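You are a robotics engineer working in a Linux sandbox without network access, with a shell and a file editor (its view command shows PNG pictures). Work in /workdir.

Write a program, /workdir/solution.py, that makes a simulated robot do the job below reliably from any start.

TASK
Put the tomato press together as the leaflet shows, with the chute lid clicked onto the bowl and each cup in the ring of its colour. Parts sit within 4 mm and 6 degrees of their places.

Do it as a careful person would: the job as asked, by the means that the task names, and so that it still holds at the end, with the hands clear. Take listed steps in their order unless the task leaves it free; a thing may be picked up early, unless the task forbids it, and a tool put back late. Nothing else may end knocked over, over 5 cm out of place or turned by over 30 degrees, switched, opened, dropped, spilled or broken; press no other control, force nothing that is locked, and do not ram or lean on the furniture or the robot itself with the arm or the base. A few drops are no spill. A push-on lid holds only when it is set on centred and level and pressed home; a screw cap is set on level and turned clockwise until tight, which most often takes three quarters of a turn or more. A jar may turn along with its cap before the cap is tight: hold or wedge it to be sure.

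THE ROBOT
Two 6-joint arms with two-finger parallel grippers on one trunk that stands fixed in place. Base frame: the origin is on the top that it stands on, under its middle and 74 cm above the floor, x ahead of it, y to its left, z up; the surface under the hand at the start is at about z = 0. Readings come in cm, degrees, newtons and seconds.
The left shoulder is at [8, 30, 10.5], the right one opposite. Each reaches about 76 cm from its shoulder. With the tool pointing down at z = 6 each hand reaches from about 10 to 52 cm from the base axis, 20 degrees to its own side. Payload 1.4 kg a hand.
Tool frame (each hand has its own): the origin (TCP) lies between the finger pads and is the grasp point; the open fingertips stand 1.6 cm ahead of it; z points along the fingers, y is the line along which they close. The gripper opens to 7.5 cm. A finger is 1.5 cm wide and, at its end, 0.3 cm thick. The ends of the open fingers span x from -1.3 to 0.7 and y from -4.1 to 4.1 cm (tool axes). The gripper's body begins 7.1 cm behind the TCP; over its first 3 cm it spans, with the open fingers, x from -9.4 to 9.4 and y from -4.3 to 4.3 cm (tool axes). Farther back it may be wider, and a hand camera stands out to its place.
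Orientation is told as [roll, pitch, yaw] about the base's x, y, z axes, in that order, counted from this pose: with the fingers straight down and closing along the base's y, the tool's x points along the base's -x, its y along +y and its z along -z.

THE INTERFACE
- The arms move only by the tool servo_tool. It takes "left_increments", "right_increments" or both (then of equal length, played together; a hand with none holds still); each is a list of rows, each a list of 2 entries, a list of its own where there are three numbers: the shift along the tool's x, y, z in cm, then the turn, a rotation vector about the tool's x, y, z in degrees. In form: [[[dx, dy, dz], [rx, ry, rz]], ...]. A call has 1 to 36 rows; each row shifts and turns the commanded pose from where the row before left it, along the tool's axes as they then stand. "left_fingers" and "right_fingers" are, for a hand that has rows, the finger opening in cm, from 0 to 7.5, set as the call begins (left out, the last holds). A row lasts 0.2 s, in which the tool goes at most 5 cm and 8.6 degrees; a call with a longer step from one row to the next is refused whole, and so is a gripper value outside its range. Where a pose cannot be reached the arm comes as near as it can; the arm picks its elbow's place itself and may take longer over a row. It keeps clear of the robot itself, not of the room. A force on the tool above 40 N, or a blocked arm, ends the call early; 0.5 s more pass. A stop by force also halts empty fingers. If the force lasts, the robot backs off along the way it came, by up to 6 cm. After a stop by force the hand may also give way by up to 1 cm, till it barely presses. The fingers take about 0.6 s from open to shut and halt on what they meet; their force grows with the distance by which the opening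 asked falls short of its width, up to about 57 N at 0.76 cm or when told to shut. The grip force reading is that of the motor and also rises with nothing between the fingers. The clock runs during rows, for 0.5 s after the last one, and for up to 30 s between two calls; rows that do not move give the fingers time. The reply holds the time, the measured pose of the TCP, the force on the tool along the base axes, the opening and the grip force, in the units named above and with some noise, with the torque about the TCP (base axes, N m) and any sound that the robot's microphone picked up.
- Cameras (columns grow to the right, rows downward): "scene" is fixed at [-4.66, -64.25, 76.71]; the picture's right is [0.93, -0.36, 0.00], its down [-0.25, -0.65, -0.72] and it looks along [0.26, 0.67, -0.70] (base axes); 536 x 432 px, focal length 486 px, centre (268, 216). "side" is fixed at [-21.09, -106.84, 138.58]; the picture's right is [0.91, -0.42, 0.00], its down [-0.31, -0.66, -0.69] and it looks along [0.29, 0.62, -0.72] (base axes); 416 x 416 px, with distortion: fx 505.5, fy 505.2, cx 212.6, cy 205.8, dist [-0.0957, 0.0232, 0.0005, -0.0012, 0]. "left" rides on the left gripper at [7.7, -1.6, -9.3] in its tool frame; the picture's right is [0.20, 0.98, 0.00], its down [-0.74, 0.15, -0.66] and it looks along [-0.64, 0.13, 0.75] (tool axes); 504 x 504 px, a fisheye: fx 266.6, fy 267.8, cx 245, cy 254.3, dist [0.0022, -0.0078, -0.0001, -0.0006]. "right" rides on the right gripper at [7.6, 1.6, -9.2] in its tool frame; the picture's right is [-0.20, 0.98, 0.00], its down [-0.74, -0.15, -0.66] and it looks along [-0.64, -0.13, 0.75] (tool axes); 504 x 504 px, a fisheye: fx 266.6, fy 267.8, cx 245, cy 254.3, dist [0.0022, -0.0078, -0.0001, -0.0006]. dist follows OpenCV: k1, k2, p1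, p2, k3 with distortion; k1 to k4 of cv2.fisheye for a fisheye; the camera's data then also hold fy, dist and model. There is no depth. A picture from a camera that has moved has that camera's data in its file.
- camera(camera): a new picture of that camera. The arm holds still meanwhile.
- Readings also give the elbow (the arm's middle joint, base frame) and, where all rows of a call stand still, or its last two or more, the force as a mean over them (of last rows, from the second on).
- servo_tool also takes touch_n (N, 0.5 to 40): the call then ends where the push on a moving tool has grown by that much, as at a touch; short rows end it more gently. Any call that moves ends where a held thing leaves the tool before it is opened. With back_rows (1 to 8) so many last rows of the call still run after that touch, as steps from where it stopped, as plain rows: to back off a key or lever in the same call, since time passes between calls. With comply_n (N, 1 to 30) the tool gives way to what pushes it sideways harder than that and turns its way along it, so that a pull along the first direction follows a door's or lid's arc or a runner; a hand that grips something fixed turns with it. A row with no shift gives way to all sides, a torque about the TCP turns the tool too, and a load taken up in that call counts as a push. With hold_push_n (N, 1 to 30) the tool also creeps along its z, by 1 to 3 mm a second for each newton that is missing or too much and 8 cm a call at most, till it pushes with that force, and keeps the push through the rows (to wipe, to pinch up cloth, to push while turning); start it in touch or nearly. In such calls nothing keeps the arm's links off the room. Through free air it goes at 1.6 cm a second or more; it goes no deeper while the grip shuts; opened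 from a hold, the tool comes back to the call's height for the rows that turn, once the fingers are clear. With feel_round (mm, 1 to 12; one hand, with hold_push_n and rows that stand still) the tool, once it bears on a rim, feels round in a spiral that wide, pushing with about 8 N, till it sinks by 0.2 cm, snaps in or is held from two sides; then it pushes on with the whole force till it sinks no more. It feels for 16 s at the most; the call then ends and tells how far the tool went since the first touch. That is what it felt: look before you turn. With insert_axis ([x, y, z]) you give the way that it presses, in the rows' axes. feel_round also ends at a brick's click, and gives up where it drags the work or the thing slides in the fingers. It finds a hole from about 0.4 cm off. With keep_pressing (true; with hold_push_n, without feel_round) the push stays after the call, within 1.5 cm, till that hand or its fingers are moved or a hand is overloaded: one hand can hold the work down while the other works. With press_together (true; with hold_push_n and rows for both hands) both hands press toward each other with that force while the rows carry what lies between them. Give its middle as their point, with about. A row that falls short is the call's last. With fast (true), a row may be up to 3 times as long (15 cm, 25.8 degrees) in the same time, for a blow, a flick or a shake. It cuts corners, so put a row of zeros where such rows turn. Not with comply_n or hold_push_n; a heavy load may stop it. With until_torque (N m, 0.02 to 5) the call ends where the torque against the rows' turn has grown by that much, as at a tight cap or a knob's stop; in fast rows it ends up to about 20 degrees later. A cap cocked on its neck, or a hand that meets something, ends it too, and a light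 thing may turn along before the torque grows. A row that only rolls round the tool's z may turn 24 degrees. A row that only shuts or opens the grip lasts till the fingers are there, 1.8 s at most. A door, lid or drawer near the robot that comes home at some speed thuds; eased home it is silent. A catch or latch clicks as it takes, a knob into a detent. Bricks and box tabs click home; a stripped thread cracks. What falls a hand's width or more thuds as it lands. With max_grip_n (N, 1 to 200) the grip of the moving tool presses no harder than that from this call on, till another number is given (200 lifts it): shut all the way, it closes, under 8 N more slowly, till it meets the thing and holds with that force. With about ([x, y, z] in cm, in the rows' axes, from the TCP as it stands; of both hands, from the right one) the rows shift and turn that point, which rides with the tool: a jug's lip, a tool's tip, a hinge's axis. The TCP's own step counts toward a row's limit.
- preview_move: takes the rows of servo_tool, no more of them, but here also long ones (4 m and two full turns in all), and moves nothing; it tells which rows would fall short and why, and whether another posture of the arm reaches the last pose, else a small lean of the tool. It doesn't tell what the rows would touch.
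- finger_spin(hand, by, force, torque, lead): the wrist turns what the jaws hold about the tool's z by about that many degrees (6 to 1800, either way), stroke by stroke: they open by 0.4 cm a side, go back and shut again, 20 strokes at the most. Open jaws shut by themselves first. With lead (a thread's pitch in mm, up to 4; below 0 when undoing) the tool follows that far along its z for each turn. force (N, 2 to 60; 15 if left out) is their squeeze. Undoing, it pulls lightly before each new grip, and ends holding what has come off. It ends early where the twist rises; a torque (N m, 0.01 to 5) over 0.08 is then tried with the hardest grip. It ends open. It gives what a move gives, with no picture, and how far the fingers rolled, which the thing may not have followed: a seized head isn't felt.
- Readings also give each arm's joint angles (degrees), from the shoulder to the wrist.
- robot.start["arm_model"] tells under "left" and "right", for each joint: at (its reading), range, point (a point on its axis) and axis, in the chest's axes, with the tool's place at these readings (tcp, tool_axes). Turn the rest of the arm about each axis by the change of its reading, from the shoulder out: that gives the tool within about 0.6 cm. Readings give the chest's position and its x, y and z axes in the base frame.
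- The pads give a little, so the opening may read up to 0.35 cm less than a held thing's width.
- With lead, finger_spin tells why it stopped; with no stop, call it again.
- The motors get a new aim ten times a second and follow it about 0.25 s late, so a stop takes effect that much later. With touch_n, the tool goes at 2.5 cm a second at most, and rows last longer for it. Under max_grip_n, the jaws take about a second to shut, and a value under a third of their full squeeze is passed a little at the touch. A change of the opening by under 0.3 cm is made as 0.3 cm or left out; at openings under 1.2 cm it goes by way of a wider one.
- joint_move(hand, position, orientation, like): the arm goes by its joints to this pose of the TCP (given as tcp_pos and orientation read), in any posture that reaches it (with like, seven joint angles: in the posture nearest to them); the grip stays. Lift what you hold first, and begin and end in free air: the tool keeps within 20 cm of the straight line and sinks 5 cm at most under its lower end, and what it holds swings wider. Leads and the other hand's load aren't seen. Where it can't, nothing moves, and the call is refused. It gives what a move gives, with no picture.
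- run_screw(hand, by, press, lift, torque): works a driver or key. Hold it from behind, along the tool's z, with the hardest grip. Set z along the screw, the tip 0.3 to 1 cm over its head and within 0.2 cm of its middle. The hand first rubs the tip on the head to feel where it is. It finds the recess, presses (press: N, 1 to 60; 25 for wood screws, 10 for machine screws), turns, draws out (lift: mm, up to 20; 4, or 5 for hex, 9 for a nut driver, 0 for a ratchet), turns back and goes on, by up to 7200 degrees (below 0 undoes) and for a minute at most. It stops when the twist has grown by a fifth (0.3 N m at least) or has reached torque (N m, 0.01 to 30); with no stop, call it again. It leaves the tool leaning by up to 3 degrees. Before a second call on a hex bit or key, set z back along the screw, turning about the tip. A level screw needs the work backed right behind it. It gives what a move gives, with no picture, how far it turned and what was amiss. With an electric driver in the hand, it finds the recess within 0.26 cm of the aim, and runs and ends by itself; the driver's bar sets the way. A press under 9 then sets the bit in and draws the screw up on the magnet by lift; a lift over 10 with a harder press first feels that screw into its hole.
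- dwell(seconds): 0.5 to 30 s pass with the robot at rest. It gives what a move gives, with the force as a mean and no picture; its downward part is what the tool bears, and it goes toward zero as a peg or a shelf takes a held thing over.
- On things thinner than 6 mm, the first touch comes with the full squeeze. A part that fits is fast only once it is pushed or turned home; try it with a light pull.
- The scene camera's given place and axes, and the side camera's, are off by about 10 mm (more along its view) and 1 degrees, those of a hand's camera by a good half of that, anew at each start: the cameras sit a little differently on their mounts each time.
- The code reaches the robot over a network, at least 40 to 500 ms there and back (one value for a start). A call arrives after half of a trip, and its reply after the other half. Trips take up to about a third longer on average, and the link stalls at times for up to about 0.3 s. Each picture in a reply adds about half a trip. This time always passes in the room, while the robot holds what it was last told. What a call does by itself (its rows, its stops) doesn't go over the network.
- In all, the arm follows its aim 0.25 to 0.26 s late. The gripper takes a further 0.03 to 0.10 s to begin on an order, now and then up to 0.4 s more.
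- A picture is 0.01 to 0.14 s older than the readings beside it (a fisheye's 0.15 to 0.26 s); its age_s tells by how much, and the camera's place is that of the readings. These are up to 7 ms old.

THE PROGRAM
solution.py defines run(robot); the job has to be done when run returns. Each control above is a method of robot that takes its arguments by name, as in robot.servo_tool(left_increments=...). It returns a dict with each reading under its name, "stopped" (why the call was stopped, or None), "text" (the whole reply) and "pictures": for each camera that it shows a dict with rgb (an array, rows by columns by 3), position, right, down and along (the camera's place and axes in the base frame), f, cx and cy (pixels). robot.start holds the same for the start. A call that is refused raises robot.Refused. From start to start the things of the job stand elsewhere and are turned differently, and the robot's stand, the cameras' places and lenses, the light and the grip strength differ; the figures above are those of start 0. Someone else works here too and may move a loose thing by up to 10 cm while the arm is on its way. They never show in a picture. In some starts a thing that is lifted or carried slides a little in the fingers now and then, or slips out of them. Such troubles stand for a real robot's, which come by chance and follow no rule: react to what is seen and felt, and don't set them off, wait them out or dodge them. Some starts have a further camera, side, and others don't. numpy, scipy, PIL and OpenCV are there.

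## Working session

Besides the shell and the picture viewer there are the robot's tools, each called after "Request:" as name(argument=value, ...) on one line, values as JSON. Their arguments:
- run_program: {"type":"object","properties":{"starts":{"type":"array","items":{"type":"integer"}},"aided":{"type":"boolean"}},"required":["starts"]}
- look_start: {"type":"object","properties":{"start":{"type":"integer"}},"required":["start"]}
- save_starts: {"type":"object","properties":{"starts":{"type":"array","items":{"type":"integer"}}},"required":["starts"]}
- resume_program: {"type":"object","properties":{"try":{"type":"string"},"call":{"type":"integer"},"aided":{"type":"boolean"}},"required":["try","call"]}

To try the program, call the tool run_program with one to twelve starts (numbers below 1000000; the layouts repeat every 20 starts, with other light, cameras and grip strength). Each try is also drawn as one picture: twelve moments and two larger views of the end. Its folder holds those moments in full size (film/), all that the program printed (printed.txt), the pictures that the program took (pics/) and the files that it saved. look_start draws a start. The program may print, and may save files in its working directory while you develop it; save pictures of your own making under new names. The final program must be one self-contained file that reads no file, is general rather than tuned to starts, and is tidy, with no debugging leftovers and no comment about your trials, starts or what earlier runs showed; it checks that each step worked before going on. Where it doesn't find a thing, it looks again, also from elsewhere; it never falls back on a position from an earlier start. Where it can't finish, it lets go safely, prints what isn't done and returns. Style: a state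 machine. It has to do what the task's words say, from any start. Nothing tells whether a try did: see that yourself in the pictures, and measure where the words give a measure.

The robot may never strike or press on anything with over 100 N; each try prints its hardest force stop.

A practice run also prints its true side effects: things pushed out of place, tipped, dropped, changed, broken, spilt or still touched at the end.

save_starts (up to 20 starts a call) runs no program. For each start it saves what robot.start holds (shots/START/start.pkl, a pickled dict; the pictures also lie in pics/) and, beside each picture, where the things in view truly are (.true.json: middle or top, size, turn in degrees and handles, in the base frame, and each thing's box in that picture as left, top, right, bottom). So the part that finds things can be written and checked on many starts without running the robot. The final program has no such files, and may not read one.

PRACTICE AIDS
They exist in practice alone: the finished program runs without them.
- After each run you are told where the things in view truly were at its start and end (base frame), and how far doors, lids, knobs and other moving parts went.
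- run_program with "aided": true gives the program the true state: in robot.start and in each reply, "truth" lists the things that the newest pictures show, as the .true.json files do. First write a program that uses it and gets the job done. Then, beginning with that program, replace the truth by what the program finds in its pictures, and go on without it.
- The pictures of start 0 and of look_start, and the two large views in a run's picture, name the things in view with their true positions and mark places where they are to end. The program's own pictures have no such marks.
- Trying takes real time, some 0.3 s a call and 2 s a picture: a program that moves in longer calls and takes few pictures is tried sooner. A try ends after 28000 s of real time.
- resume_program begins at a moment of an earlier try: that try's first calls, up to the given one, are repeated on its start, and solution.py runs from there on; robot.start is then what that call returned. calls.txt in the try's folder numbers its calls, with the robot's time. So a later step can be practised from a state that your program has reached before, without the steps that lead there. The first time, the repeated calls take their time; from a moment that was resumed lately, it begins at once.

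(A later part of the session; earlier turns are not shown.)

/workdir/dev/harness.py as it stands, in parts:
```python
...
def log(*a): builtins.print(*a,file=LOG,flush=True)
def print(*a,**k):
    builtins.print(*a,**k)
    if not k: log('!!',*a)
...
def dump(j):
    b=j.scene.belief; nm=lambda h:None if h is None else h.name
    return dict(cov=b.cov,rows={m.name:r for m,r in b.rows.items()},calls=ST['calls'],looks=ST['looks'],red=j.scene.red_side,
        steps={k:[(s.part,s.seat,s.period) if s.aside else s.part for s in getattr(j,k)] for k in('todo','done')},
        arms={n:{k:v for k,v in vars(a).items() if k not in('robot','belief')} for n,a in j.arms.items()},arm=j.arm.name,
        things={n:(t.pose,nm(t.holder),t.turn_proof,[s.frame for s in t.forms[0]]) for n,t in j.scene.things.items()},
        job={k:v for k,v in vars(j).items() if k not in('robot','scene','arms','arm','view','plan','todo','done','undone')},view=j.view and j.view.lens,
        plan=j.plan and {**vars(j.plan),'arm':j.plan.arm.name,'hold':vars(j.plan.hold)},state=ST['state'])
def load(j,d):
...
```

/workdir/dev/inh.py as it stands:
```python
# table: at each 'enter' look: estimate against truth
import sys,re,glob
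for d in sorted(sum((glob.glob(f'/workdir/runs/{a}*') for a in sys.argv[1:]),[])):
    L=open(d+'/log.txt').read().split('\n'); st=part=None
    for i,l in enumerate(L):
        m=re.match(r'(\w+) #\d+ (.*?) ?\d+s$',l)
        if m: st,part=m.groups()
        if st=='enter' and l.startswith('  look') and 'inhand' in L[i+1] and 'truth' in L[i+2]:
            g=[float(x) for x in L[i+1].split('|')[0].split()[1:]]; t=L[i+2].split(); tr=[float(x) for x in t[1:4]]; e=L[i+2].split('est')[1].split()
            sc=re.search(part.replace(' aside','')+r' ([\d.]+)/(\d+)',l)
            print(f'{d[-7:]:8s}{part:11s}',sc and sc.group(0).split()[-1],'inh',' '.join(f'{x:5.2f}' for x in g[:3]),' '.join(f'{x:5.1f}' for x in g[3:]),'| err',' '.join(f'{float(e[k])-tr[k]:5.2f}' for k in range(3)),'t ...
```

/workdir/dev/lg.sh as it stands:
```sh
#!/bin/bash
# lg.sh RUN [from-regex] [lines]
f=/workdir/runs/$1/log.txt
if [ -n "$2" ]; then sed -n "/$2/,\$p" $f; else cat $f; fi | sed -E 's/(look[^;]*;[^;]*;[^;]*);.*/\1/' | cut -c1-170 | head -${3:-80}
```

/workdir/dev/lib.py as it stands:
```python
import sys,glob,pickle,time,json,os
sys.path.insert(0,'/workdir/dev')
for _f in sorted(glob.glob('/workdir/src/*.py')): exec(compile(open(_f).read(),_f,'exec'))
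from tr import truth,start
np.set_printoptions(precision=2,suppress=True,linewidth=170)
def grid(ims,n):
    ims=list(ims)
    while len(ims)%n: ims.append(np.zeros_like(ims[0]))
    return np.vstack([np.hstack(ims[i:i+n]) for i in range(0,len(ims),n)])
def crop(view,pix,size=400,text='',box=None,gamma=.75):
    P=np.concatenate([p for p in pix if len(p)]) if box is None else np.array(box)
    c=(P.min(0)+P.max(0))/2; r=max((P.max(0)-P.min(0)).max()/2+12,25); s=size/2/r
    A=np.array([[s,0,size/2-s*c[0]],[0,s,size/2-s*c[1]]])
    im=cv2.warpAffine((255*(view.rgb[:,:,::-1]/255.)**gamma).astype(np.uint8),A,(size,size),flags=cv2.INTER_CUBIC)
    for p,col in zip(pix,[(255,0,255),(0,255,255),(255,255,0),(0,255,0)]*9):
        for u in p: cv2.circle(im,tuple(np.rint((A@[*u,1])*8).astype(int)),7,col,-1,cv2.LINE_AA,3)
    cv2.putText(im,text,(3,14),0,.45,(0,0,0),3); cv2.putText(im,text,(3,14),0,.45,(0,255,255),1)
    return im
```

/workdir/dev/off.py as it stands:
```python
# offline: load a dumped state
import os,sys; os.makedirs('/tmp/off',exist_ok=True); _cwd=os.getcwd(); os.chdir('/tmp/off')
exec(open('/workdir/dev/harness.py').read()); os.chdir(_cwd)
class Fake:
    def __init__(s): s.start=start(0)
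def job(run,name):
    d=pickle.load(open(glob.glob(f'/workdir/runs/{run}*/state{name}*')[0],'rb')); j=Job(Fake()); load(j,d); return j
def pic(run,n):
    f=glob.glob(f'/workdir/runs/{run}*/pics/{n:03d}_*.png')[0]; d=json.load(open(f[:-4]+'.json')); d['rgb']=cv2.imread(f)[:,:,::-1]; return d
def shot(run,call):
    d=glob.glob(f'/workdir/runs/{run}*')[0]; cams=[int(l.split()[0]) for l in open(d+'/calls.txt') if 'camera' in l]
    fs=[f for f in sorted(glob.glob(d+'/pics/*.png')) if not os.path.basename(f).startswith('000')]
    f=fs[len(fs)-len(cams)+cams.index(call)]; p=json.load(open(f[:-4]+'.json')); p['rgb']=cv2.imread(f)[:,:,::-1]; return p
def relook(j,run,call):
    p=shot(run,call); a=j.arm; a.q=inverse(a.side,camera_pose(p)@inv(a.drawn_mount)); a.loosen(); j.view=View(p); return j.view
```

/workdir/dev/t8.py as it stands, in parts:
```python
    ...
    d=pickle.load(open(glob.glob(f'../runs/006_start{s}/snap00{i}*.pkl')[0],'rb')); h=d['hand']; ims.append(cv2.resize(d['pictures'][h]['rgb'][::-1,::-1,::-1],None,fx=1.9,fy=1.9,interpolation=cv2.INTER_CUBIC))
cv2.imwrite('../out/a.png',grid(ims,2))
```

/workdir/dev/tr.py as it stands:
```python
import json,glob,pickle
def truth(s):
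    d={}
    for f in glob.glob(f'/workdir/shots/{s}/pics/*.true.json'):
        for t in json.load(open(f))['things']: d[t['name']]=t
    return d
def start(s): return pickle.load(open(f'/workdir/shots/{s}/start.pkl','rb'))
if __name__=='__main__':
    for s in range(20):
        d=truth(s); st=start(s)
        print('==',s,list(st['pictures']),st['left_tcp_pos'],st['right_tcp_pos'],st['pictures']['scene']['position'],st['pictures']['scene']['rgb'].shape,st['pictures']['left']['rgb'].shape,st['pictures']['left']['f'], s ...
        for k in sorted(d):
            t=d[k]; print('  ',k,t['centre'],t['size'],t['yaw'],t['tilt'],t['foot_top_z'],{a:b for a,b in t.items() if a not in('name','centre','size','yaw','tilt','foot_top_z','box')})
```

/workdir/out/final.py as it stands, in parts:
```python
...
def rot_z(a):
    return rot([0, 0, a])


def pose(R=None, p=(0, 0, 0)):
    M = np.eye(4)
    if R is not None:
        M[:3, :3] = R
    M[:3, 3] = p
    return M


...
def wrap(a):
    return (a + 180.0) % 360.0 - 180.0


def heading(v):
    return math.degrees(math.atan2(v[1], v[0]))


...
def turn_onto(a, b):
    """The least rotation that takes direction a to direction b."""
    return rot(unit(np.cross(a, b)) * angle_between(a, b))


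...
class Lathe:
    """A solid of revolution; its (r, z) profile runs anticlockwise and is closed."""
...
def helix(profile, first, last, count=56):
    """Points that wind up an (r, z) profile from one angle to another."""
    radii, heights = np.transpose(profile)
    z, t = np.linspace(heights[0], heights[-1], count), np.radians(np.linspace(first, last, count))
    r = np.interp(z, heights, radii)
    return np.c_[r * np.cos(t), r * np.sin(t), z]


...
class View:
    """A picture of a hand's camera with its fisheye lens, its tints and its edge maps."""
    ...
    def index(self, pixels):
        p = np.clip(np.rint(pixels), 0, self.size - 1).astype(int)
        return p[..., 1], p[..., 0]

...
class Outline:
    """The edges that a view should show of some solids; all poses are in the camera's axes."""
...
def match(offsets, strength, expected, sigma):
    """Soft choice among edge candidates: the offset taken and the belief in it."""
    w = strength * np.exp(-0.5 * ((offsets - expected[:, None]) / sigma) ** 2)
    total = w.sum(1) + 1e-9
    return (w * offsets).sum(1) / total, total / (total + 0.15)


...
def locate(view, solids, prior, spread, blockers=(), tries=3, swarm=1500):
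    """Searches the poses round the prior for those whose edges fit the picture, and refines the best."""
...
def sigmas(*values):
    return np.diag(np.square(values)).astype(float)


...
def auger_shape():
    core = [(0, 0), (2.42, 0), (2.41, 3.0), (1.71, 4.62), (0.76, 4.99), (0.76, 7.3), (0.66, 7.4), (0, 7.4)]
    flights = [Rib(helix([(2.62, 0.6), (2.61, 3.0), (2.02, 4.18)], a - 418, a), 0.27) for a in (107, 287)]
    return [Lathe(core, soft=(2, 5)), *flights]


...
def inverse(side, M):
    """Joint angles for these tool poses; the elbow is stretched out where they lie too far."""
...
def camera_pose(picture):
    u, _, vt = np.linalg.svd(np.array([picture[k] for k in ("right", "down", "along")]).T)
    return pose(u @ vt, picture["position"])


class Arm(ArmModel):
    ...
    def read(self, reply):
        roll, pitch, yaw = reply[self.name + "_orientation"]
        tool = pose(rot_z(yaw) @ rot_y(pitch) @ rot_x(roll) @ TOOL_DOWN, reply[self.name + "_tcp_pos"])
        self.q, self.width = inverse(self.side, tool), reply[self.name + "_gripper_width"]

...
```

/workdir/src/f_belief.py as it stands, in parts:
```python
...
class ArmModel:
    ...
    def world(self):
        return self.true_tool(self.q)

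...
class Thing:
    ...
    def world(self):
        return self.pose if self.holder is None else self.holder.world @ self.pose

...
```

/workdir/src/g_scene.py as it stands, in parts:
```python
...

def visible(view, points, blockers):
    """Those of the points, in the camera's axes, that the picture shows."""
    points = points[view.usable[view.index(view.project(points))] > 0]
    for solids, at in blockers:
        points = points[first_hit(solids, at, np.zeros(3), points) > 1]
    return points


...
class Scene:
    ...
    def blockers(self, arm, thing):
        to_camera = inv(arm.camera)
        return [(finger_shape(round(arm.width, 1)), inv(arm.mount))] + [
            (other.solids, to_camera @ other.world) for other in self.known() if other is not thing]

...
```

Request:
run_program(starts=[0,1,3,4,5,7,10,16], aided=true)

```text
start 0: the program ran to its end; ended at 551 s after 240 calls; force stops 0; side effects: none; picture: runs/014_start0/film.png
truly, at the start (base frame, cm): tomato press base middle [33.2, 8.8, 7.5], turned -86.0 degrees; green skin cup middle [21.4, -11.8, 3.9], turned 87.0 degrees; red sauce cup middle [24.9, -22.2, 3.9], turned -86.0 degrees; press bowl middle [37.2, 46.3, 3.5], turned -86.0 degrees; shaft seal middle [23.4, 28.2, 1.0], turned -86.0 degrees; wiper cage middle [38.1, 30.5, 3.6], turned 17.0 degrees; sieve basket middle [19.8, 45.9, 4.2], turned -115.0 degrees; press auger middle [22.9, -34.3, 4.1], turned -12.0 degrees; feed funnel middle [40.6, -29.0, 2.2], turned -86.0 degrees; tomato pusher middle [20.9, 35.2, 4.4], turned 107.0 degrees; chute lid middle [36.8, -15.9, 4.7], turned 91.0 degrees; white drying tray middle [33.3, -21.7, 0.6], turned -86.0 degrees; green drying tray middle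 [31.5, 38.7, 0.6], turned -86.0 degrees; press leaflet middle [60.4, 10.5, 13.3], turned -86.0 degrees
truly, at the end (base frame, cm): tomato press base middle [33.2, 8.8, 7.5], turned -86.0 degrees; green skin cup middle [26.4, 14.3, 4.0], turned 117.0 degrees; red sauce cup middle [27.2, 2.7, 4.0], turned -96.0 degrees; press bowl middle [35.8, 9.0, 13.1], turned -87.0 degrees; shaft seal middle [36.1, 9.0, 11.1], turned -21.0 degrees; wiper cage middle [36.3, 9.0, 13.7], turned -25.0 degrees; sieve basket middle [36.1, 8.9, 14.3], turned 112.0 degrees; press auger middle [36.2, 9.0, 15.6], turned 102.0 degrees; feed funnel middle [36.2, 9.1, 24.5], turned -77.0 degrees; tomato pusher middle [36.3, 9.0, 23.7], turned 80.0 degrees; chute lid middle [36.2, 9.0, 19.7], turned 104.0 degrees; white drying tray middle [33.3, -21.7, 0.6], turned -86.0 degrees; green drying tray middle [31.5, 38.7, 0.6], turned -86.0 degrees
The press is put together.

start 1: the program ran to its end; ended at 493 s after 245 calls; force stops 0; side effects: none; picture: runs/014_start1/film.png
truly, at the start (base frame, cm): tomato press base middle [33.2, 8.8, 7.5], turned -86.0 degrees; green skin cup middle [29.0, -13.0, 3.9], turned -136.0 degrees; red sauce cup middle [27.8, -24.3, 3.9], turned -86.0 degrees; press bowl middle [35.0, 46.7, 3.5], turned -83.0 degrees; shaft seal middle [25.7, 26.6, 1.0], turned -17.0 degrees; wiper cage middle [36.2, 29.5, 3.6], turned -164.0 degrees; sieve basket middle [20.0, 46.5, 4.2], turned -83.0 degrees; press auger middle [18.1, -31.3, 3.7], turned 160.0 degrees; feed funnel middle [47.3, -34.6, 2.2], turned -105.0 degrees; tomato pusher middle [21.2, 36.2, 4.4], turned -83.0 degrees; chute lid middle [42.6, -15.8, 4.7], turned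 -86.0 degrees; white drying tray middle [36.4, -23.7, 0.6], turned -86.0 degrees; green drying tray middle [29.8, 38.8, 0.6], turned -83.0 degrees; press leaflet middle [60.1, 9.8, 13.3], turned -90.0 degrees
truly, at the end (base frame, cm): tomato press base middle [33.2, 8.8, 7.5], turned -86.0 degrees; green skin cup middle [26.6, 14.1, 4.0], turned -119.0 degrees; red sauce cup middle [27.1, 2.6, 4.0], turned -70.0 degrees; press bowl middle [35.8, 9.0, 13.1], turned -87.0 degrees; shaft seal middle [36.2, 9.0, 11.1], turned -73.0 degrees; wiper cage middle [36.3, 9.1, 13.7], turned -146.0 degrees; sieve basket middle [36.1, 8.9, 14.3], turned 135.0 degrees; press auger middle [36.2, 9.0, 15.6], turned -139.0 degrees; feed funnel middle [36.2, 9.0, 24.5], turned -13.0 degrees; tomato pusher middle [36.4, 9.0, 23.7], turned -119.0 degrees; chute lid middle [36.3, 9.0, 19.7], turned -68.0 degrees; green drying tray middle [29.8, 38.8, 0.6], turned -83.0 degrees; white drying tray middle [36.4, -23.7, 0.6], turned -86.0 degrees
the arm was stopped: out of reach
The press is put together.

start 3: the program ran to its end; ended at 549 s after 255 calls; force stops 0; side effects: none; picture: runs/014_start3/film.png
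truly, at the start (base frame, cm): tomato press base middle [33.2, 18.8, 7.5], turned -86.0 degrees; green skin cup middle [27.1, -4.9, 3.9], turned -84.0 degrees; red sauce cup middle [27.9, -18.0, 3.9], turned 29.0 degrees; press bowl middle [38.2, 55.5, 3.5], turned -88.0 degrees; shaft seal middle [20.3, 35.6, 1.0], turned -45.0 degrees; wiper cage middle [36.0, 40.2, 3.6], turned -84.0 degrees; sieve basket middle [23.2, 56.6, 4.2], turned -88.0 degrees; press auger middle [11.2, -17.2, 3.7], turned 180.0 degrees; feed funnel middle [44.9, -24.0, 2.2], turned 172.0 degrees; tomato pusher middle [23.5, 46.3, 4.4], turned -88.0 degrees; chute lid middle [42.6, -6.0, 4.7], turned -84.0 degrees; white drying tray middle [36.5, -14.0, 0.6], turned -84.0 degrees; press leaflet middle [59.8, 22.6, 13.3], turned -90.0 degrees; green drying tray middle [32.3, 48.1, 0.6], turned -88.0 degrees
truly, at the end (base frame, cm): tomato press base middle [33.2, 18.8, 7.5], turned -86.0 degrees; green skin cup middle [26.5, 24.1, 4.0], turned -57.0 degrees; red sauce cup middle [27.1, 12.7, 4.0], turned 28.0 degrees; press bowl middle [35.8, 19.0, 13.1], turned -87.0 degrees; shaft seal middle [36.3, 19.0, 11.1], turned -92.0 degrees; wiper cage middle [36.3, 18.9, 13.7], turned -87.0 degrees; sieve basket middle [36.3, 18.9, 14.3], turned -163.0 degrees; press auger middle [36.2, 19.0, 15.6], turned -136.0 degrees; feed funnel middle [36.2, 19.0, 24.5], turned -178.0 degrees; tomato pusher middle [36.3, 19.1, 23.7], turned 138.0 degrees; chute lid middle [36.3, 19.0, 19.7], turned -64.0 degrees; green drying tray middle [32.3, 48.1, 0.6], turned -88.0 degrees; white drying tray middle [36.5, -14.0, 0.6], turned -84.0 degrees; press leaflet middle [59.8, 22.6, 13.3], turned -90.0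 degrees
seal: no grip takes it from where it is to its seat
The press is put together.

start 4: the program ran to its end; ended at 640 s after 256 calls; force stops 0; side effects: none; picture: runs/014_start4/film.png
truly, at the start (base frame, cm): tomato press base middle [32.6, 9.0, 7.5], turned -88.0 degrees; green skin cup middle [23.5, -14.1, 3.9], turned 12.0 degrees; red sauce cup middle [26.9, -25.3, 3.9], turned -86.0 degrees; press bowl middle [37.6, 45.8, 3.5], turned -86.0 degrees; shaft seal middle [30.1, 35.5, 1.0], turned 173.0 degrees; wiper cage middle [39.4, 30.3, 3.6], turned -86.0 degrees; sieve basket middle [20.4, 46.6, 4.2], turned 71.0 degrees; press auger middle [30.7, -34.9, 4.1], turned -86.0 degrees; feed funnel middle [45.4, -33.3, 2.2], turned 41.0 degrees; tomato pusher middle [20.2, 26.4, 4.4], turned 22.0 degrees; chute lid middle [41.7, -16.9, 4.7], turned -86.0 degrees; white drying tray middle [35.4, -24.7, 0.6], turned -86.0 degrees; green drying tray middle [31.9, 38.2, 0.6], turned -86.0 degrees; press leaflet middle [60.4, 10.5, 13.3], turned -86.0 degrees
truly, at the end (base frame, cm): tomato press base middle [32.6, 9.0, 7.5], turned -88.0 degrees; green skin cup middle [26.1, 14.6, 4.0], turned 33.0 degrees; red sauce cup middle [26.5, 3.1, 4.0], turned -93.0 degrees; press bowl middle [35.1, 9.0, 13.1], turned -88.0 degrees; shaft seal middle [35.6, 9.0, 11.1], turned 147.0 degrees; wiper cage middle [35.5, 8.9, 13.7], turned -87.0 degrees; sieve basket middle [35.6, 9.0, 14.3], turned -73.0 degrees; press auger middle [35.6, 9.1, 15.6], turned 38.0 degrees; feed funnel middle [35.6, 8.9, 24.5], turned 144.0 degrees; tomato pusher middle [35.6, 8.9, 23.7], turned 11.0 degrees; chute lid middle [35.6, 9.0, 19.7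], turned -69.0 degrees; white drying tray middle [35.4, -24.7, 0.6], turned -86.0 degrees; green drying tray middle [31.9, 38.2, 0.6], turned -86.0 degrees
The press is put together.

start 5: the program ran to its end; ended at 598 s after 279 calls; force stops 0; side effects: none; picture: runs/014_start5/film.png
truly, at the start (base frame, cm): tomato press base middle [32.3, 14.0, 7.5], turned -86.0 degrees; green skin cup middle [24.0, -11.4, 3.9], turned 67.0 degrees; red sauce cup middle [31.8, -29.9, 3.9], turned -170.0 degrees; press bowl middle [37.6, 50.9, 3.5], turned -86.0 degrees; shaft seal middle [22.1, 34.8, 1.0], turned -175.0 degrees; wiper cage middle [39.4, 35.4, 3.6], turned -86.0 degrees; sieve basket middle [22.6, 51.5, 4.2], turned -86.0 degrees; press auger middle [16.4, -24.1, 3.7], turned 120.0 degrees; feed funnel middle [47.4, -27.6, 2.2], turned -85.0 degrees; tomato pusher middle [23.2, 41.2, 4.4], turned -86.0 degrees; chute lid middle [41.4, -9.6, 4.7], turned -84.0 degrees; white drying tray middle [35.3, -17.6, 0.6], turned -84.0 degrees; green drying tray middle [31.9, 43.3, 0.6], turned -86.0 degrees; press leaflet middle [60.5, 16.1, 13.3], turned -91.0 degrees
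truly, at the end (base frame, cm): tomato press base middle [32.3, 14.0, 7.5], turned -86.0 degrees; green skin cup middle [25.5, 19.4, 4.0], turned 90.0 degrees; red sauce cup middle [26.4, 7.8, 4.0], turned -136.0 degrees; press bowl middle [34.8, 14.1, 13.1], turned -86.0 degrees; shaft seal middle [35.2, 14.1, 11.1], turned 46.0 degrees; wiper cage middle [35.2, 14.1, 13.7], turned -145.0 degrees; sieve basket middle [35.1, 14.2, 14.3], turned 146.0 degrees; press auger middle [35.3, 14.2, 15.6], turned 150.0 degrees; feed funnel middle [35.3, 14.0, 24.5], turned 28.0 degrees; tomato pusher middle [14.8, 38.4, 2.7], turned -86.0 degrees; chute lid middle [35.2, 14.1, 19.7], turned -68.0 degrees; white drying tray middle [35.3, -17.6, 0.6], turned -84.0 degrees; green drying tray middle [31.9, 43.3, 0.6], turned -86.0 degrees
seal: no grip takes it from where it is to its seat
pusher: the arm was stopped: stopped in row 13 (left hand): the held thing left the tool; the commanded pose is now the measured one
pusher: it isn't in the fingers
The pusher was not found.
Not put in place: pusher.

start 7: the program ran to its end; ended at 522 s after 230 calls; force stops 0; side effects: none; picture: runs/014_start7/film.png
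truly, at the start (base frame, cm): tomato press base middle [33.2, 8.8, 7.5], turned -86.0 degrees; green skin cup middle [25.9, -10.5, 3.9], turned 139.0 degrees; red sauce cup middle [25.7, -22.3, 3.9], turned -85.0 degrees; press bowl middle [37.6, 45.9, 3.5], turned -86.0 degrees; shaft seal middle [29.7, 34.4, 1.0], turned -93.0 degrees; wiper cage middle [39.4, 30.4, 3.6], turned -86.0 degrees; sieve basket middle [20.3, 49.3, 4.2], turned -2.0 degrees; press auger middle [23.3, -31.8, 4.1], turned -171.0 degrees; feed funnel middle [41.7, -28.7, 2.2], turned -85.0 degrees; tomato pusher middle [21.9, 37.6, 4.4], turned -37.0 degrees; chute lid middle [40.4, -13.6, 4.7], turned -85.0 degrees; white drying tray middle [34.2, -21.6, 0.6], turned -85.0 degrees; green drying tray middle [31.9, 38.3, 0.6], turned -86.0 degrees; press leaflet middle [60.4, 10.5, 13.3], turned -86.0 degrees
truly, at the end (base frame, cm): tomato press base middle [33.2, 8.8, 7.5], turned -86.0 degrees; green skin cup middle [26.5, 14.3, 4.0], turned 157.0 degrees; red sauce cup middle [27.2, 2.7, 4.0], turned -96.0 degrees; press bowl middle [35.7, 9.0, 13.1], turned -87.0 degrees; shaft seal middle [36.2, 9.0, 11.1], turned -132.0 degrees; wiper cage middle [36.2, 9.0, 13.7], turned -88.0 degrees; sieve basket middle [36.3, 9.0, 14.3], turned -139.0 degrees; press auger middle [36.2, 9.0, 15.6], turned -138.0 degrees; feed funnel middle [36.1, 9.1, 24.5], turned -81.0 degrees; tomato pusher middle [36.1, 9.2, 23.7], turned -166.0 degrees; chute lid middle [36.2, 9.0, 19.7], turned -79.0 degrees; green drying tray middle [31.9, 38.3, 0.6], turned -86.0 degrees; white drying tray middle [34.2, -21.6, 0.6], turned -85.0 degrees; press leaflet middle [60.4, 10.5, 13.3], turned -86.0 degrees
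The press is put together.

start 10: the program ran to its end; ended at 458 s after 227 calls; force stops 0; side effects: none; picture: runs/014_start10/film.png
truly, at the start (base frame, cm): tomato press base middle [38.2, -26.2, 7.5], turned -86.0 degrees; green skin cup middle [35.7, -43.9, 3.9], turned 93.0 degrees; red sauce cup middle [13.1, -59.6, 3.5], turned -35.0 degrees; press bowl middle [40.0, 11.8, 3.5], turned -84.0 degrees; shaft seal middle [30.2, -7.7, 1.0], turned 89.0 degrees; wiper cage middle [42.1, -5.1, 3.6], turned 30.0 degrees; sieve basket middle [25.0, 11.8, 4.2], turned -84.0 degrees; press auger middle [33.9, -59.1, 4.1], turned 136.0 degrees; feed funnel middle [52.3, -62.9, 2.2], turned 31.0 degrees; tomato pusher middle [23.7, -0.1, 4.4], turned -40.0 degrees; chute lid middle [46.9, -47.8, 4.7], turned -86.0 degrees; white drying tray middle [40.6, -55.6, 0.6], turned -86.0 degrees; green drying tray middle [34.6, 4.0, 0.6], turned -84.0 degrees
truly, at the end (base frame, cm): tomato press base middle [38.2, -26.2, 7.5], turned -86.0 degrees; green skin cup middle [31.6, -20.8, 4.0], turned 147.0 degrees; red sauce cup middle [32.3, -32.3, 4.0], turned 69.0 degrees; press bowl middle [40.9, -26.0, 13.1], turned -87.0 degrees; shaft seal middle [41.3, -26.0, 11.1], turned 26.0 degrees; wiper cage middle [41.4, -26.1, 13.7], turned 33.0 degrees; sieve basket middle [41.3, -26.1, 14.3], turned -130.0 degrees; press auger middle [41.2, -26.0, 15.6], turned 160.0 degrees; feed funnel middle [41.3, -26.0, 24.5], turned 60.0 degrees; tomato pusher middle [41.3, -26.0, 23.7], turned -132.0 degrees; chute lid middle [41.3, -26.0, 19.7], turned -56.0 degrees; white drying tray middle [40.6, -55.6, 0.6], turned -86.0 degrees; green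 drying tray middle [34.6, 4.0, 0.6], turned -84.0 degrees
The press is put together.

start 16: the program ran to its end; ended at 541 s after 259 calls; force stops 0; side effects: none; picture: runs/014_start16/film.png
truly, at the start (base frame, cm): tomato press base middle [38.2, -26.2, 7.5], turned -86.0 degrees; green skin cup middle [35.3, -46.2, 3.9], turned 172.0 degrees; red sauce cup middle [12.5, -56.9, 3.5], turned 176.0 degrees; press bowl middle [43.1, 13.3, 3.6], turned -131.0 degrees; shaft seal middle [35.1, -8.8, 1.0], turned 90.0 degrees; wiper cage middle [44.4, -4.6, 3.6], turned -86.0 degrees; sieve basket middle [27.6, 11.5, 4.2], turned -86.0 degrees; press auger middle [33.2, -69.3, 4.1], turned -10.0 degrees; feed funnel middle [45.0, -66.0, 2.2], turned 86.0 degrees; tomato pusher middle [27.9, -8.7, 4.4], turned 48.0 degrees; chute lid middle [47.5, -48.7, 4.7], turned -85.0 degrees; green drying tray middle [36.9, 3.3, 0.6], turned -86.0 degrees; white drying tray middle [41.4, -56.7, 0.6], turned -85.0 degrees
truly, at the end (base frame, cm): tomato press base middle [38.2, -26.2, 7.5], turned -86.0 degrees; green skin cup middle [31.5, -20.9, 4.0], turned -161.0 degrees; red sauce cup middle [32.3, -32.3, 4.0], turned -84.0 degrees; press bowl middle [40.8, -26.1, 13.1], turned -86.0 degrees; shaft seal middle [41.3, -26.0, 11.1], turned 158.0 degrees; wiper cage middle [41.3, -26.1, 13.7], turned -146.0 degrees; sieve basket middle [41.3, -26.0, 14.3], turned -138.0 degrees; press auger middle [41.2, -26.0, 15.6], turned 45.0 degrees; feed funnel middle [41.2, -26.0, 24.5], turned 129.0 degrees; tomato pusher middle [41.2, -26.0, 23.7], turned 66.0 degrees; chute lid middle [41.3, -26.1, 19.7], turned -50.0 degrees; white drying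 tray middle [41.4, -56.7, 0.6], turned -85.0 degrees; green drying tray middle [36.9, 3.3, 0.6], turned -86.0 degrees; press leaflet middle [65.2, -25.9, 13.3], turned -90.0 degrees
bowl: no grip takes it from where it is to its seat
The press is put together.
```

```bash
cd /workdir; dev/lg.sh 014_start5 '^choose.*pusher' 30; python dev/inh.py 014 | grep -E "auger|seal"; grep -A4 -B3 "out of reach" runs/014_start1/log.txt | cut -c1-250 | head -20
```

```text
choose #234 pusher 687s
    move#236 r n49 err -0.18 0.14 -0.05 dq 0.5 F [1.7, -0.5, 3.0] w 1.01
  plan left tilt 40 drop 0.3 cost 8.1
reach #236 pusher 695s
    move#237 l n27 err -0.06 -0.19 -0.06 dq 0.5 F [-1.0, 1.0, 1.3] w 4.59
  look61#238 l True pusher 0.80/122 d0.07 a0.3
     truth -27.77 -10.18 4.40 [0.4, 8.3] tilt 0 yaw 0.0 | est -27.71 -10.33 4.35 yaw -44
  plan left tilt 40 drop 0.3 cost 8.3
grasp #238 pusher 701s
    move#239 l n4 err 0.07 -0.08 0.16 dq 0.3 F [1.1, -0.8, 2.0] w 4.59
  look62#240 l True pusher 0.83/126 d0.09 a0.2
     truth -27.77 -10.18 4.40 [0.4, 8.3] tilt 0 yaw 0.0 | est -27.71 -10.33 4.35 yaw -44
    move#241 l n3 err -0.07 -0.12 -0.10 dq 0.2 F [-0.1, -1.0, 1.7] w 4.59
    move#242 l n6 err -0.08 0.07 0.01 dq 0.4 F [-0.6, 0.2, 2.2] w 4.59 push 0
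    fingers 0.00 -> 2.49 54.7
    move#244 l n5 err 0.01 -0.03 0.04 dq 0.3 F [0.3, -0.3, -3.2] w 2.49
  look63#245 l True pusher 0.85/114 d0.19 a0.6
     inhand -0.05 -0.02 0.03 0.44 0.34 -0.15 | off seat 25.79 -14.48 -17.15 tilt 1.5 yaw 86.8
     truth -27.77 -10.18 6.30 [2.3, 10.3] tilt 1 yaw 0.0 | est -27.71 -10.44 6.37 yaw -44
carry #245 pusher 712s
    ## servo_tool {} stopped in row 13 (left hand): the held thing left the tool; the commanded pose is now the measured one
!! pusher: the arm was stopped: stopped in row 13 (left hand): the held thing left the tool; the commanded pose is now the measured one
recover #246 pusher 716s
    move#247 l n4 err 0.16 -0.02 0.11 dq 0.3 F [-3.1, 0.2, -2.6] w 0.0 push 0
  look64#248 l False pusher 0.21/118 d0.06 a0.2 MISS
     inhand -0.05 -0.02 0.03 0.44 0.34 -0.15 | off seat 23.37 -10.00 -11.36 tilt 15.6 yaw 57.5
     truth -25.56 -18.76 2.70 [-1.1, 6.4] tilt 102 yaw 0.0 | est -23.59 -10.71 12.03 yaw -73
lost #248 pusher 719s
    fingers 4.56 -> 4.56 0.1
    find pusher False 
_start0 seal        0.78/68 inh  0.04  0.20 -0.12  -0.2  -0.4   0.0 | err  0.06  0.03 -0.13 tilt 0.2 true 0 dyaw 
_start0 auger       0.57/110 inh -0.07  0.12 -0.13   1.7   0.5  -0.7 | err  0.05 -0.09 -0.29 tilt 0.3 true 2 dyaw -15
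_start1 seal        0.63/69 inh  0.25  0.09  0.03   1.1  -2.5   0.1 | err -0.06 -0.13 -0.12 tilt 0.2 true 3 dyaw 
_start1 auger       0.66/92 inh -0.26  0.27 -0.14   0.8   1.1   4.5 | err -0.19 -0.19 -0.25 tilt 0.4 true 1 dyaw -14
start10 seal        0.75/72 inh  0.07  0.07  0.11   0.7  -1.9  -0.2 | err -0.01 -0.09 -0.06 tilt 0.6 true 3 dyaw 
start10 auger       0.61/117 inh  0.25  0.07  0.10  -0.6  -1.3   3.2 | err  0.06 -0.26 -0.17 tilt 0.6 true 1 dyaw -13
start16 seal        0.78/66 inh -0.08  0.02  0.01   0.6  -1.2  -0.6 | err  0.00 -0.06 -0.10 tilt 0.3 true 1 dyaw 
start16 auger       0.63/111 inh  0.07 -0.03 -0.03   0.8   1.0  -3.6 | err  0.06 -0.17 -0.13 tilt 0.4 true 1 dyaw -12
_start3 seal aside  0.71/93 inh -0.21  0.09  0.10  -1.0  -4.9  -0.1 | err  0.10  0.18 -0.20 tilt 0.1 true 1 dyaw 
_start3 seal        0.84/75 inh  0.12 -0.04  0.07  -0.1  -0.1  -0.0 | err  0.01 -0.01 -0.16 tilt 0.3 true 0 dyaw 
_start3 auger       0.69/122 inh -0.14  0.05 -0.24   1.2   1.7   0.1 | err -0.06 -0.26 -0.12 tilt 0.3 true 2 dyaw -18
_start4 seal        0.74/82 inh -0.01 -0.01 -0.32  -0.0   0.3   0.7 | err  0.04  0.03 -0.12 tilt 3.2 true 3 dyaw 
_start4 auger       0.62/98 inh  0.12 -0.06 -0.11  -0.7  -2.0   1.9 | err -0.03  0.00 -0.11 tilt 0.5 true 2 dyaw -13
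_start5 seal aside  0.79/84 inh -0.10  0.05  0.15  -5.4  -6.3   0.2 | err  0.11  0.26 -0.31 tilt 4.7 true 4 dyaw 
_start5 seal        0.72/79 inh  0.03  0.10 -0.23   2.1  -0.2   0.4 | err  0.00 -0.05 -0.05 tilt 0.8 true 3 dyaw 
_start5 auger       0.57/127 inh  0.20 -0.09 -0.19  -0.6  -1.7  -0.9 | err -0.10 -0.13 -0.11 tilt 0.4 true 2 dyaw -21
_start7 seal        0.67/65 inh -0.07 -0.00  0.03  -0.8  -1.7   0.3 | err  0.08  0.01 -0.14 tilt 0.4 true 2 dyaw 
_start7 auger       0.63/100 inh -0.06  0.23 -0.20   1.2   0.6   0.1 | err -0.15 -0.17 -0.18 tilt 0.1 true 1 dyaw -15
    move#237 r n6 err -0.07 0.02 0.19 dq 0.4 F [3.9, 5.2, 4.7] w 2.46 push 0
    move#238 r n10 err -0.06 0.12 0.09 dq 0.5 F [5.2, 5.6, 4.7] w 2.46 push 0
release #238 pusher 668s
    ## servo_tool {'right_fingers': 3.3600000000000003} right hand out of reach, approached as far as the arm can: row 1 (row 1: the arm can't take that pose from this posture; short by 0.0 cm and 3.0 degrees)
    fingers 3.36 -> 3.36 0.0
    move#240 r n7 err 0.14 0.03 1.20 dq 6.0 F [-5.3, -5.2, -6.2] w 3.36 push 0
check #240 pusher 671s
  look60#241 r True pusher 0.93/42 d0.29 a0.7; funnel 0.81/174 d0.22 a0.5; lid 0.77/70 d0.07 a0.1
--
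choose #241  673s
  plan right tilt 60 drop 0.3 cost 9.5
finish #241  673s
    ## servo_tool {} right hand out of reach, approached as far as the arm can: row 17 (row 17: joint 4 at its end (1 is at the shoulder); short by 0.5 cm and 1.0 degrees)
!! the arm was stopped: out of reach
recover #242  676s
    move#243 r n4 err 0.63 0.76 -0.35 dq 2.9 F [-1.3, -0.4, -5.5] w 3.36 push 0
  look61#244 r None 
choose #244  678s
```

View /workdir/runs/014_start5/film.png

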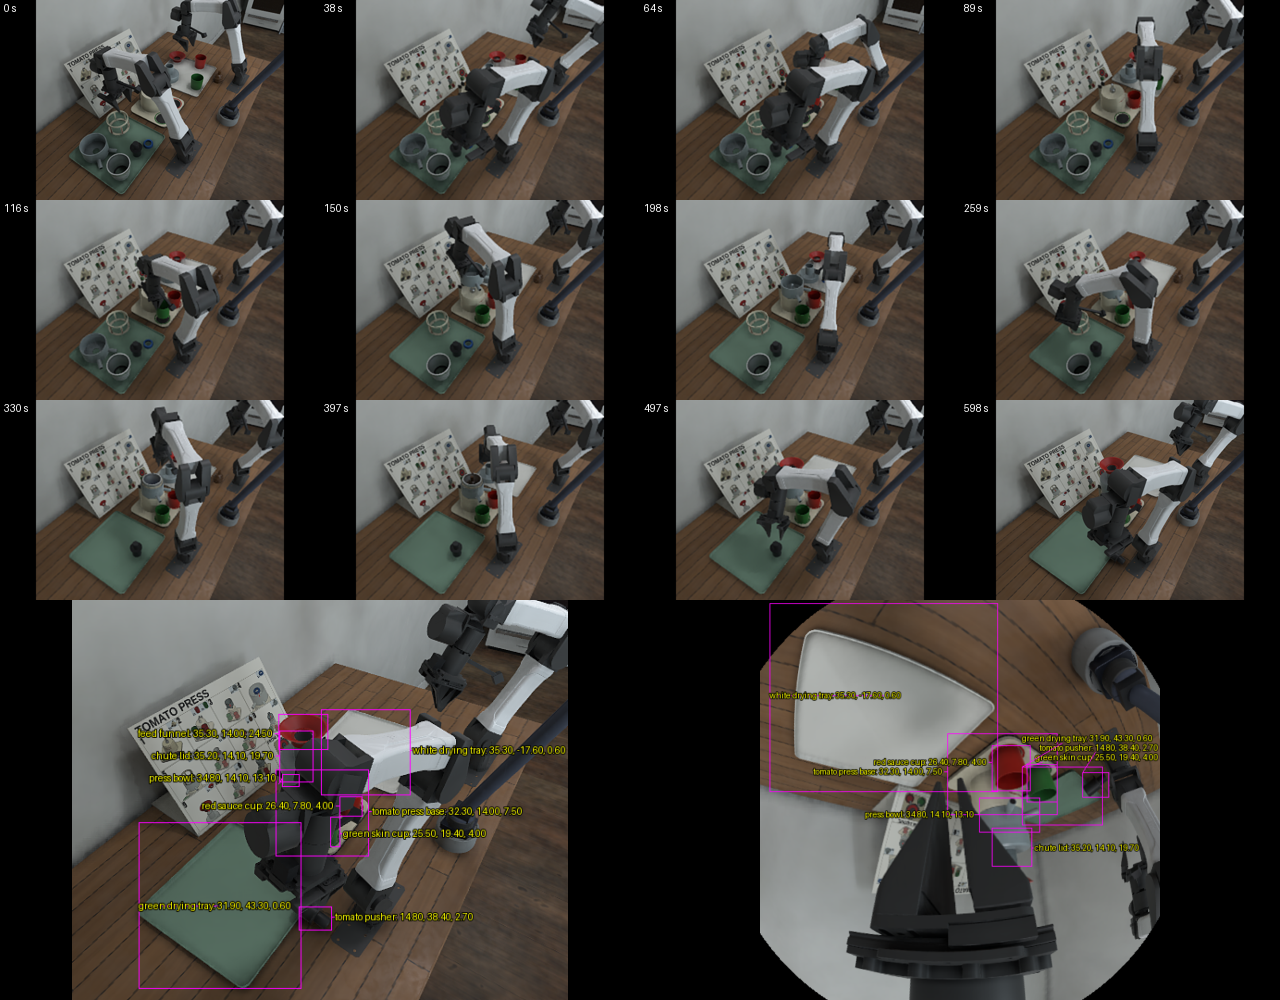

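```bash
cd /workdir; cat > dev/yaw.py <<'EOF'
import sys,re,glob
for d in sorted(sum((glob.glob(f'/workdir/runs/{a}*') for a in sys.argv[1:]),[])):
    L=open(d+'/log.txt').read().split('\n'); st=part=None; out=[]
    for i,l in enumerate(L):
        m=re.match(r'(\w+) #\d+ (.*?) ?\d+s$',l)
        if m:
            st,part=m.groups()
            if part=='auger' and st=='feel': out.append('FEEL')
        if part=='auger' and l.startswith('  look'): sc=re.search(r'auger ([\d.]+)/',l); c=re.search(r'#(\d+)',l).group(1)
        if part=='auger' and l.startswith('     truth'):
            t=l.split(); y=float(t[t.index('yaw')+1]); e=float(t[-1]); out.append(f'{st[:3]}#{c} {sc and sc.group(1)} {(e-y+90)%180-90:.0f}'+(f' (true {(y+30)%60-30:.0f})' if st in('enter','check') else ''))
    print(d[-7:],' | '.join(out))
EOF
python dev/yaw.py 014 013_start2; python - <<'EOF'
import json
d=json.load(open('/workdir/shots/0/'+[f for f in __import__('os').listdir('/workdir/shots/0') if 'true' in f][0])) if any('true' in f for f in __import__('os').listdir('/workdir/shots/0')) else None
print(__import__('os').listdir('/workdir/shots/0'), __import__('os').listdir('/workdir/shots/0/pics')[:5] if __import__('os').path.exists('/workdir/shots/0/pics') else '')
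if d: print(json.dumps(d)[:900])
EOF
```

```text
_start2 rea#138 0.65 0 | gra#140 0.66 0 | gra#145 0.63 -4 | car#148 0.58 -5 | ent#151 0.49 -5 (true 5) | che#157 0.63 -4 (true 4)
_start0 rea#150 0.75 -13 | gra#152 0.73 -14 | gra#159 0.63 -14 | car#162 0.61 -16 | ent#164 0.57 -15 (true 16) | FEEL | che#174 0.74 -15 (true 8)
_start1 rea#147 0.62 -33 | gra#149 0.59 -17 | gra#155 0.56 -17 | car#157 0.68 -15 | ent#159 0.66 -14 (true 15) | FEEL | che#171 0.74 -14 (true 7)
start10 rea#141 0.70 -14 | gra#143 0.70 -17 | gra#148 0.64 -14 | car#150 0.65 -13 | ent#152 0.61 -13 (true 14) | FEEL | che#162 0.77 -13 (true 6)
start16 rea#168 0.71 -12 | gra#170 0.72 -8 | gra#179 0.61 -11 | car#181 0.60 -11 | ent#183 0.63 -12 (true 12) | che#190 0.76 -11 (true 11)
_start3 rea#161 0.71 -38 | gra#163 0.68 -18 | gra#168 0.56 -19 | car#170 0.61 -19 | ent#172 0.69 -18 (true 19) | FEEL | FEEL | che#186 0.77 -17 (true 10)
_start4 rea#154 0.69 -13 | gra#156 0.70 -15 | gra#161 0.65 -15 | car#164 0.69 -14 | ent#166 0.62 -13 (true 14) | FEEL | che#179 0.73 -13 (true 6)
_start5 rea#161 0.65 -20 | gra#163 0.61 -19 | gra#168 0.60 -21 | car#170 0.62 -20 | ent#172 0.57 -21 (true 21) | FEEL | che#184 0.72 -10 (true -4)
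_start7 rea#127 0.67 -10 | gra#129 0.62 -15 | gra#139 0.65 -15 | car#141 0.68 -15 | ent#143 0.63 -15 (true 15) | FEEL | che#154 0.80 -15 (true 8)
['start.pkl', 'pics'] ['000_scene.png', '000_left.json', '000_left.png', '000_side.true.json', '000_scene.json']
```

```bash
cd /workdir/dev; cat > t19.py <<'EOF'
exec(open('off.py').read())
import re
V=[]
for d in sorted(glob.glob('/workdir/runs/014*')+glob.glob('/workdir/runs/013_start2')):
    run=os.path.basename(d); L=open(d+'/log.txt').read().split('\n'); part=None
    S=sorted((int(os.path.basename(f)[5:8]),os.path.getmtime(f),os.path.basename(f)[5:]) for f in glob.glob(d+'/state*.pkl'))
    for i,l in enumerate(L):
        m=re.match(r'(\w+) #\d+ (.*?) ?\d+s$',l)
        if m: st,part=m.groups()
        if part=='auger' and l.startswith('  look'): c=int(re.search(r'#(\d+)',l).group(1))
        if part=='auger' and l.startswith('     truth'):
            t=l.split(); y=float(t[t.index('yaw')+1]); tilt=float(t[t.index('tilt')+1]); tp=[float(x) for x in t[1:4]]
            nxt=[s for s in S if s[0]==c]
            if not nxt and st!='grasp': nxt=[s for s in S if s[0]>c][:1]
            if not nxt: nxt=[s for s in S if s[0]<c][-1:]
            j=job(run+'',nxt[0][2]) if run!='014_start1' else None
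            if j is None: dd=pickle.load(open(d+'/state'+nxt[0][2],'rb')); j=Job(Fake()); load(j,dd)
            a=j.arm; cams=[int(x.split()[0]) for x in open(d+'/calls.txt') if 'camera' in x]
            fs=[f for f in sorted(glob.glob(d+'/pics/*.png')) if not os.path.basename(f).startswith('000')]
            f=fs[len(fs)-len(cams)+cams.index(c)]; p=json.load(open(f[:-4]+'.json')); p['rgb']=cv2.imread(f)[:,:,::-1]
            a.q=inverse(a.side,camera_pose(p)@inv(a.drawn_mount)); th=j.scene.things['auger']
            E=inv(j.scene.base.world)@th.world; W=th.world@pose(rot_z(wrap((y-heading(E[:,0]))*2)/2))
            if tilt<=0: W=pose(turn_onto(W[:3,2],UP)@W[:3,:3],W[:3,3])
            V.append(dict(run=run,call=c,st=st,pic=p,M=inv(a.camera)@W,blockers=j.scene.blockers(a,th),tilt=tilt,held=th.holder is a))
pickle.dump(V,open('aug.pkl','wb')); print(len(V))
ims=[]
for v in [v for v in V if v['st'] in('reach','carry')][2:14]:
    view=View(v['pic']); o=Outline(view,auger_shape(),v['M'],v['blockers']); ims.append(crop(view,[],400,v['run'][-7:]+v['st'],box=o.pixels,gamma=.6))
cv2.imwrite('../out/a.png',grid(ims,4))
EOF
sed -i 's#glob.glob(f./workdir/runs/{run}\*/state{name}\*.)\[0\]#sorted(glob.glob(f"/workdir/runs/{run}*/state{name}*"),key=len)[0]#; s#d=glob.glob(f./workdir/runs/{run}\*.)\[0\]#d=min(glob.glob(f"/workdir/runs/{run}*"),key=len)#' off.py; python t19.py
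```

```text
54
```

View /workdir/out/a.png

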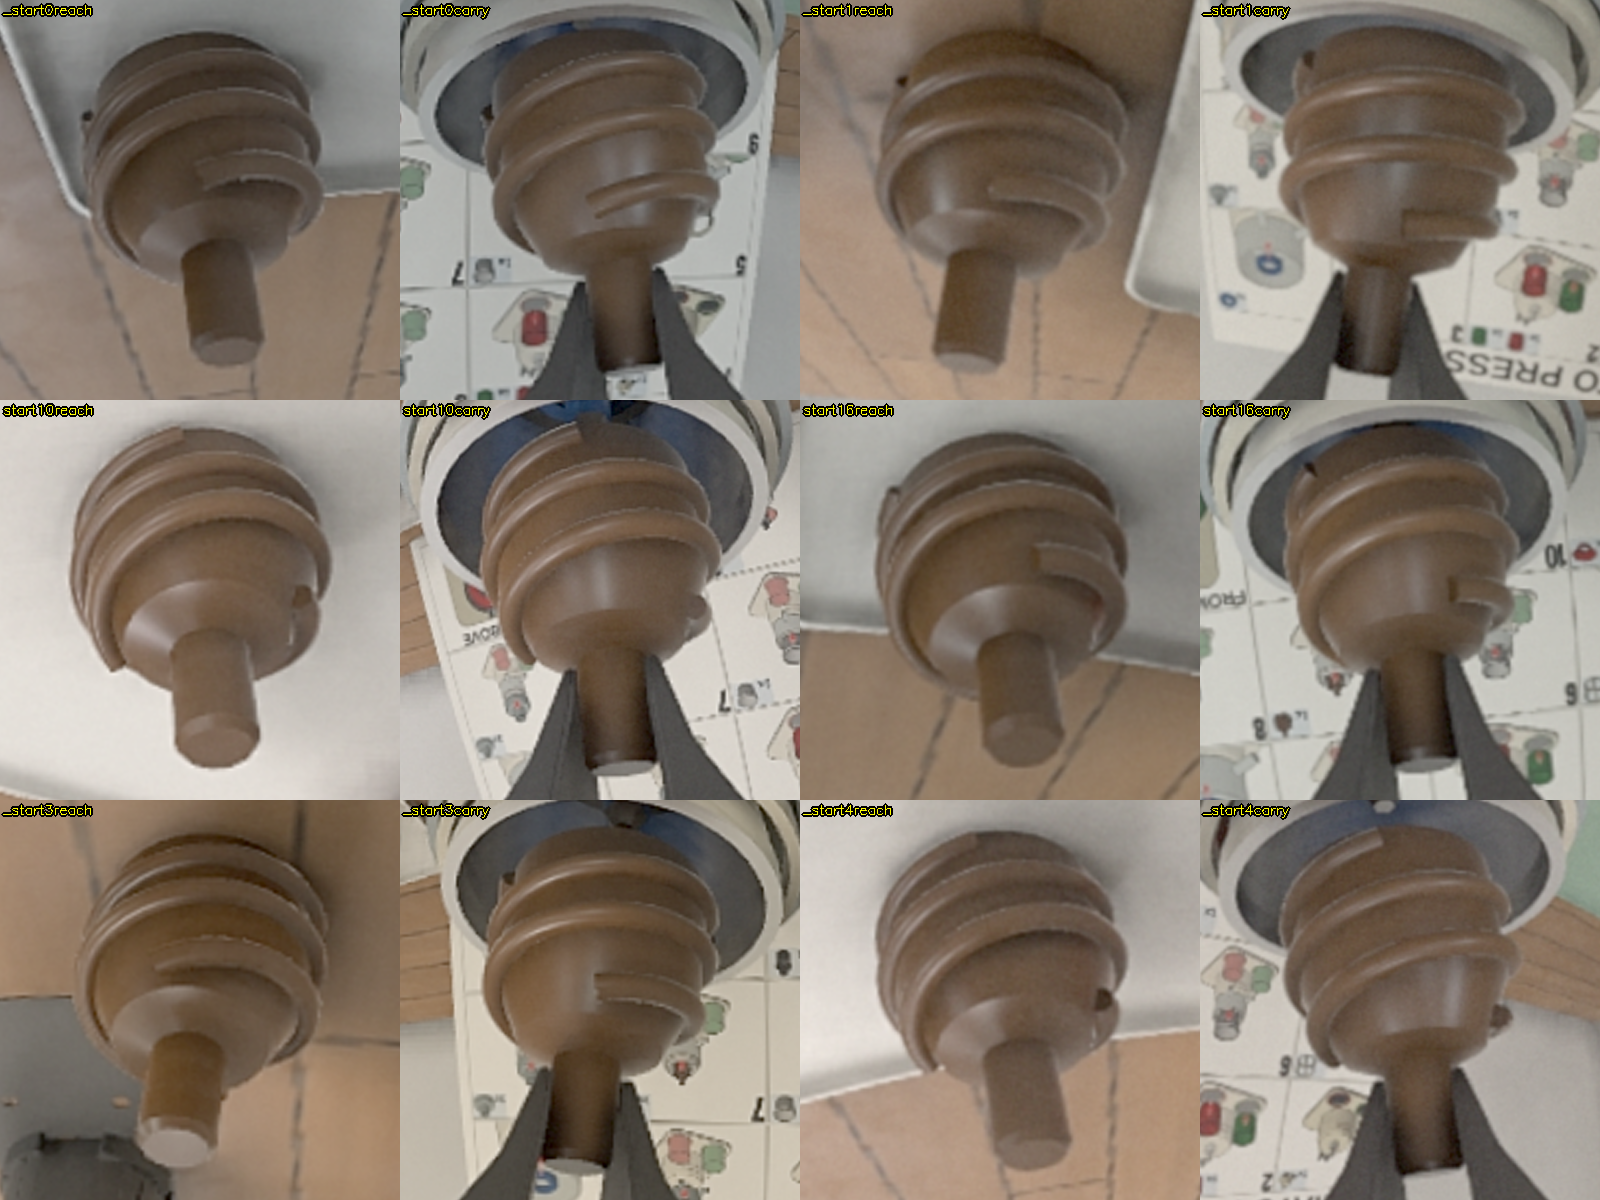

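```bash
cd /workdir/dev; cat > t20.py <<'EOF'
from lib import *
cv2.setNumThreads(1)
from scipy.optimize import minimize
def make(p):
    core=[(0,0),(p['r0'],0),(p['r0'],p['z1']),(p['r2'],p['z2']),(p['r3'],p['z3']),(p['r3'],p['z4']-p['c']),(p['r3']-p['c'],p['z4']),(0,p['z4'])]
    out=[Lathe(core,soft=(2,5))]
    for a in (0,180):
        line=helix([(p['ra'],p['za']),(p['ra'],p['zk']),(p['rb'],p['zb'])],p['a0']+a,p['a1']+a)
        out+=bar(line,p['rr'])
    return out
def bar(line,r):
    ends=[Lathe([(0,-.35),(r,-.35),(r,0),(0,0)],pose(turn_onto(UP,a-b),a),soft=(1,)) for a,b in (line[:2],line[:-3:-1])]
    return [Rib(line[1:-1],r),*ends]
P=dict(r0=2.42,z1=3.0,r2=1.71,z2=4.62,r3=.76,z3=4.99,z4=7.4,c=.1,ra=2.62,za=.6,zk=3.0,rb=2.02,zb=4.18,a0=93-418,a1=93,rr=.27)
if os.path.exists('augP.json'): P=json.load(open('augP.json'))
V=[v for v in pickle.load(open('aug.pkl','rb'))]
for v in V: v['view']=View(v['pic']); v['blockers']=[b for b in v['blockers']]
if __name__=='__main__':
    S=make(P); ims=[]
    for v in [v for v in V if v['st'] in('reach','carry')][2:14]:
        t=.3 if v['tilt']==0 else 2
        f=locate(v['view'],S,v['M'],sigmas(.25,.25,.25,t,t,.7),v['blockers']); o=Outline(v['view'],S,f.pose,v['blockers'])
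        ims.append(crop(v['view'],[o.pixels],400,f"{f.score:.2f}",gamma=.6))
    cv2.imwrite('../out/a.png',grid(ims,4))
EOF
python t20.py
```

```text
(no output)
```

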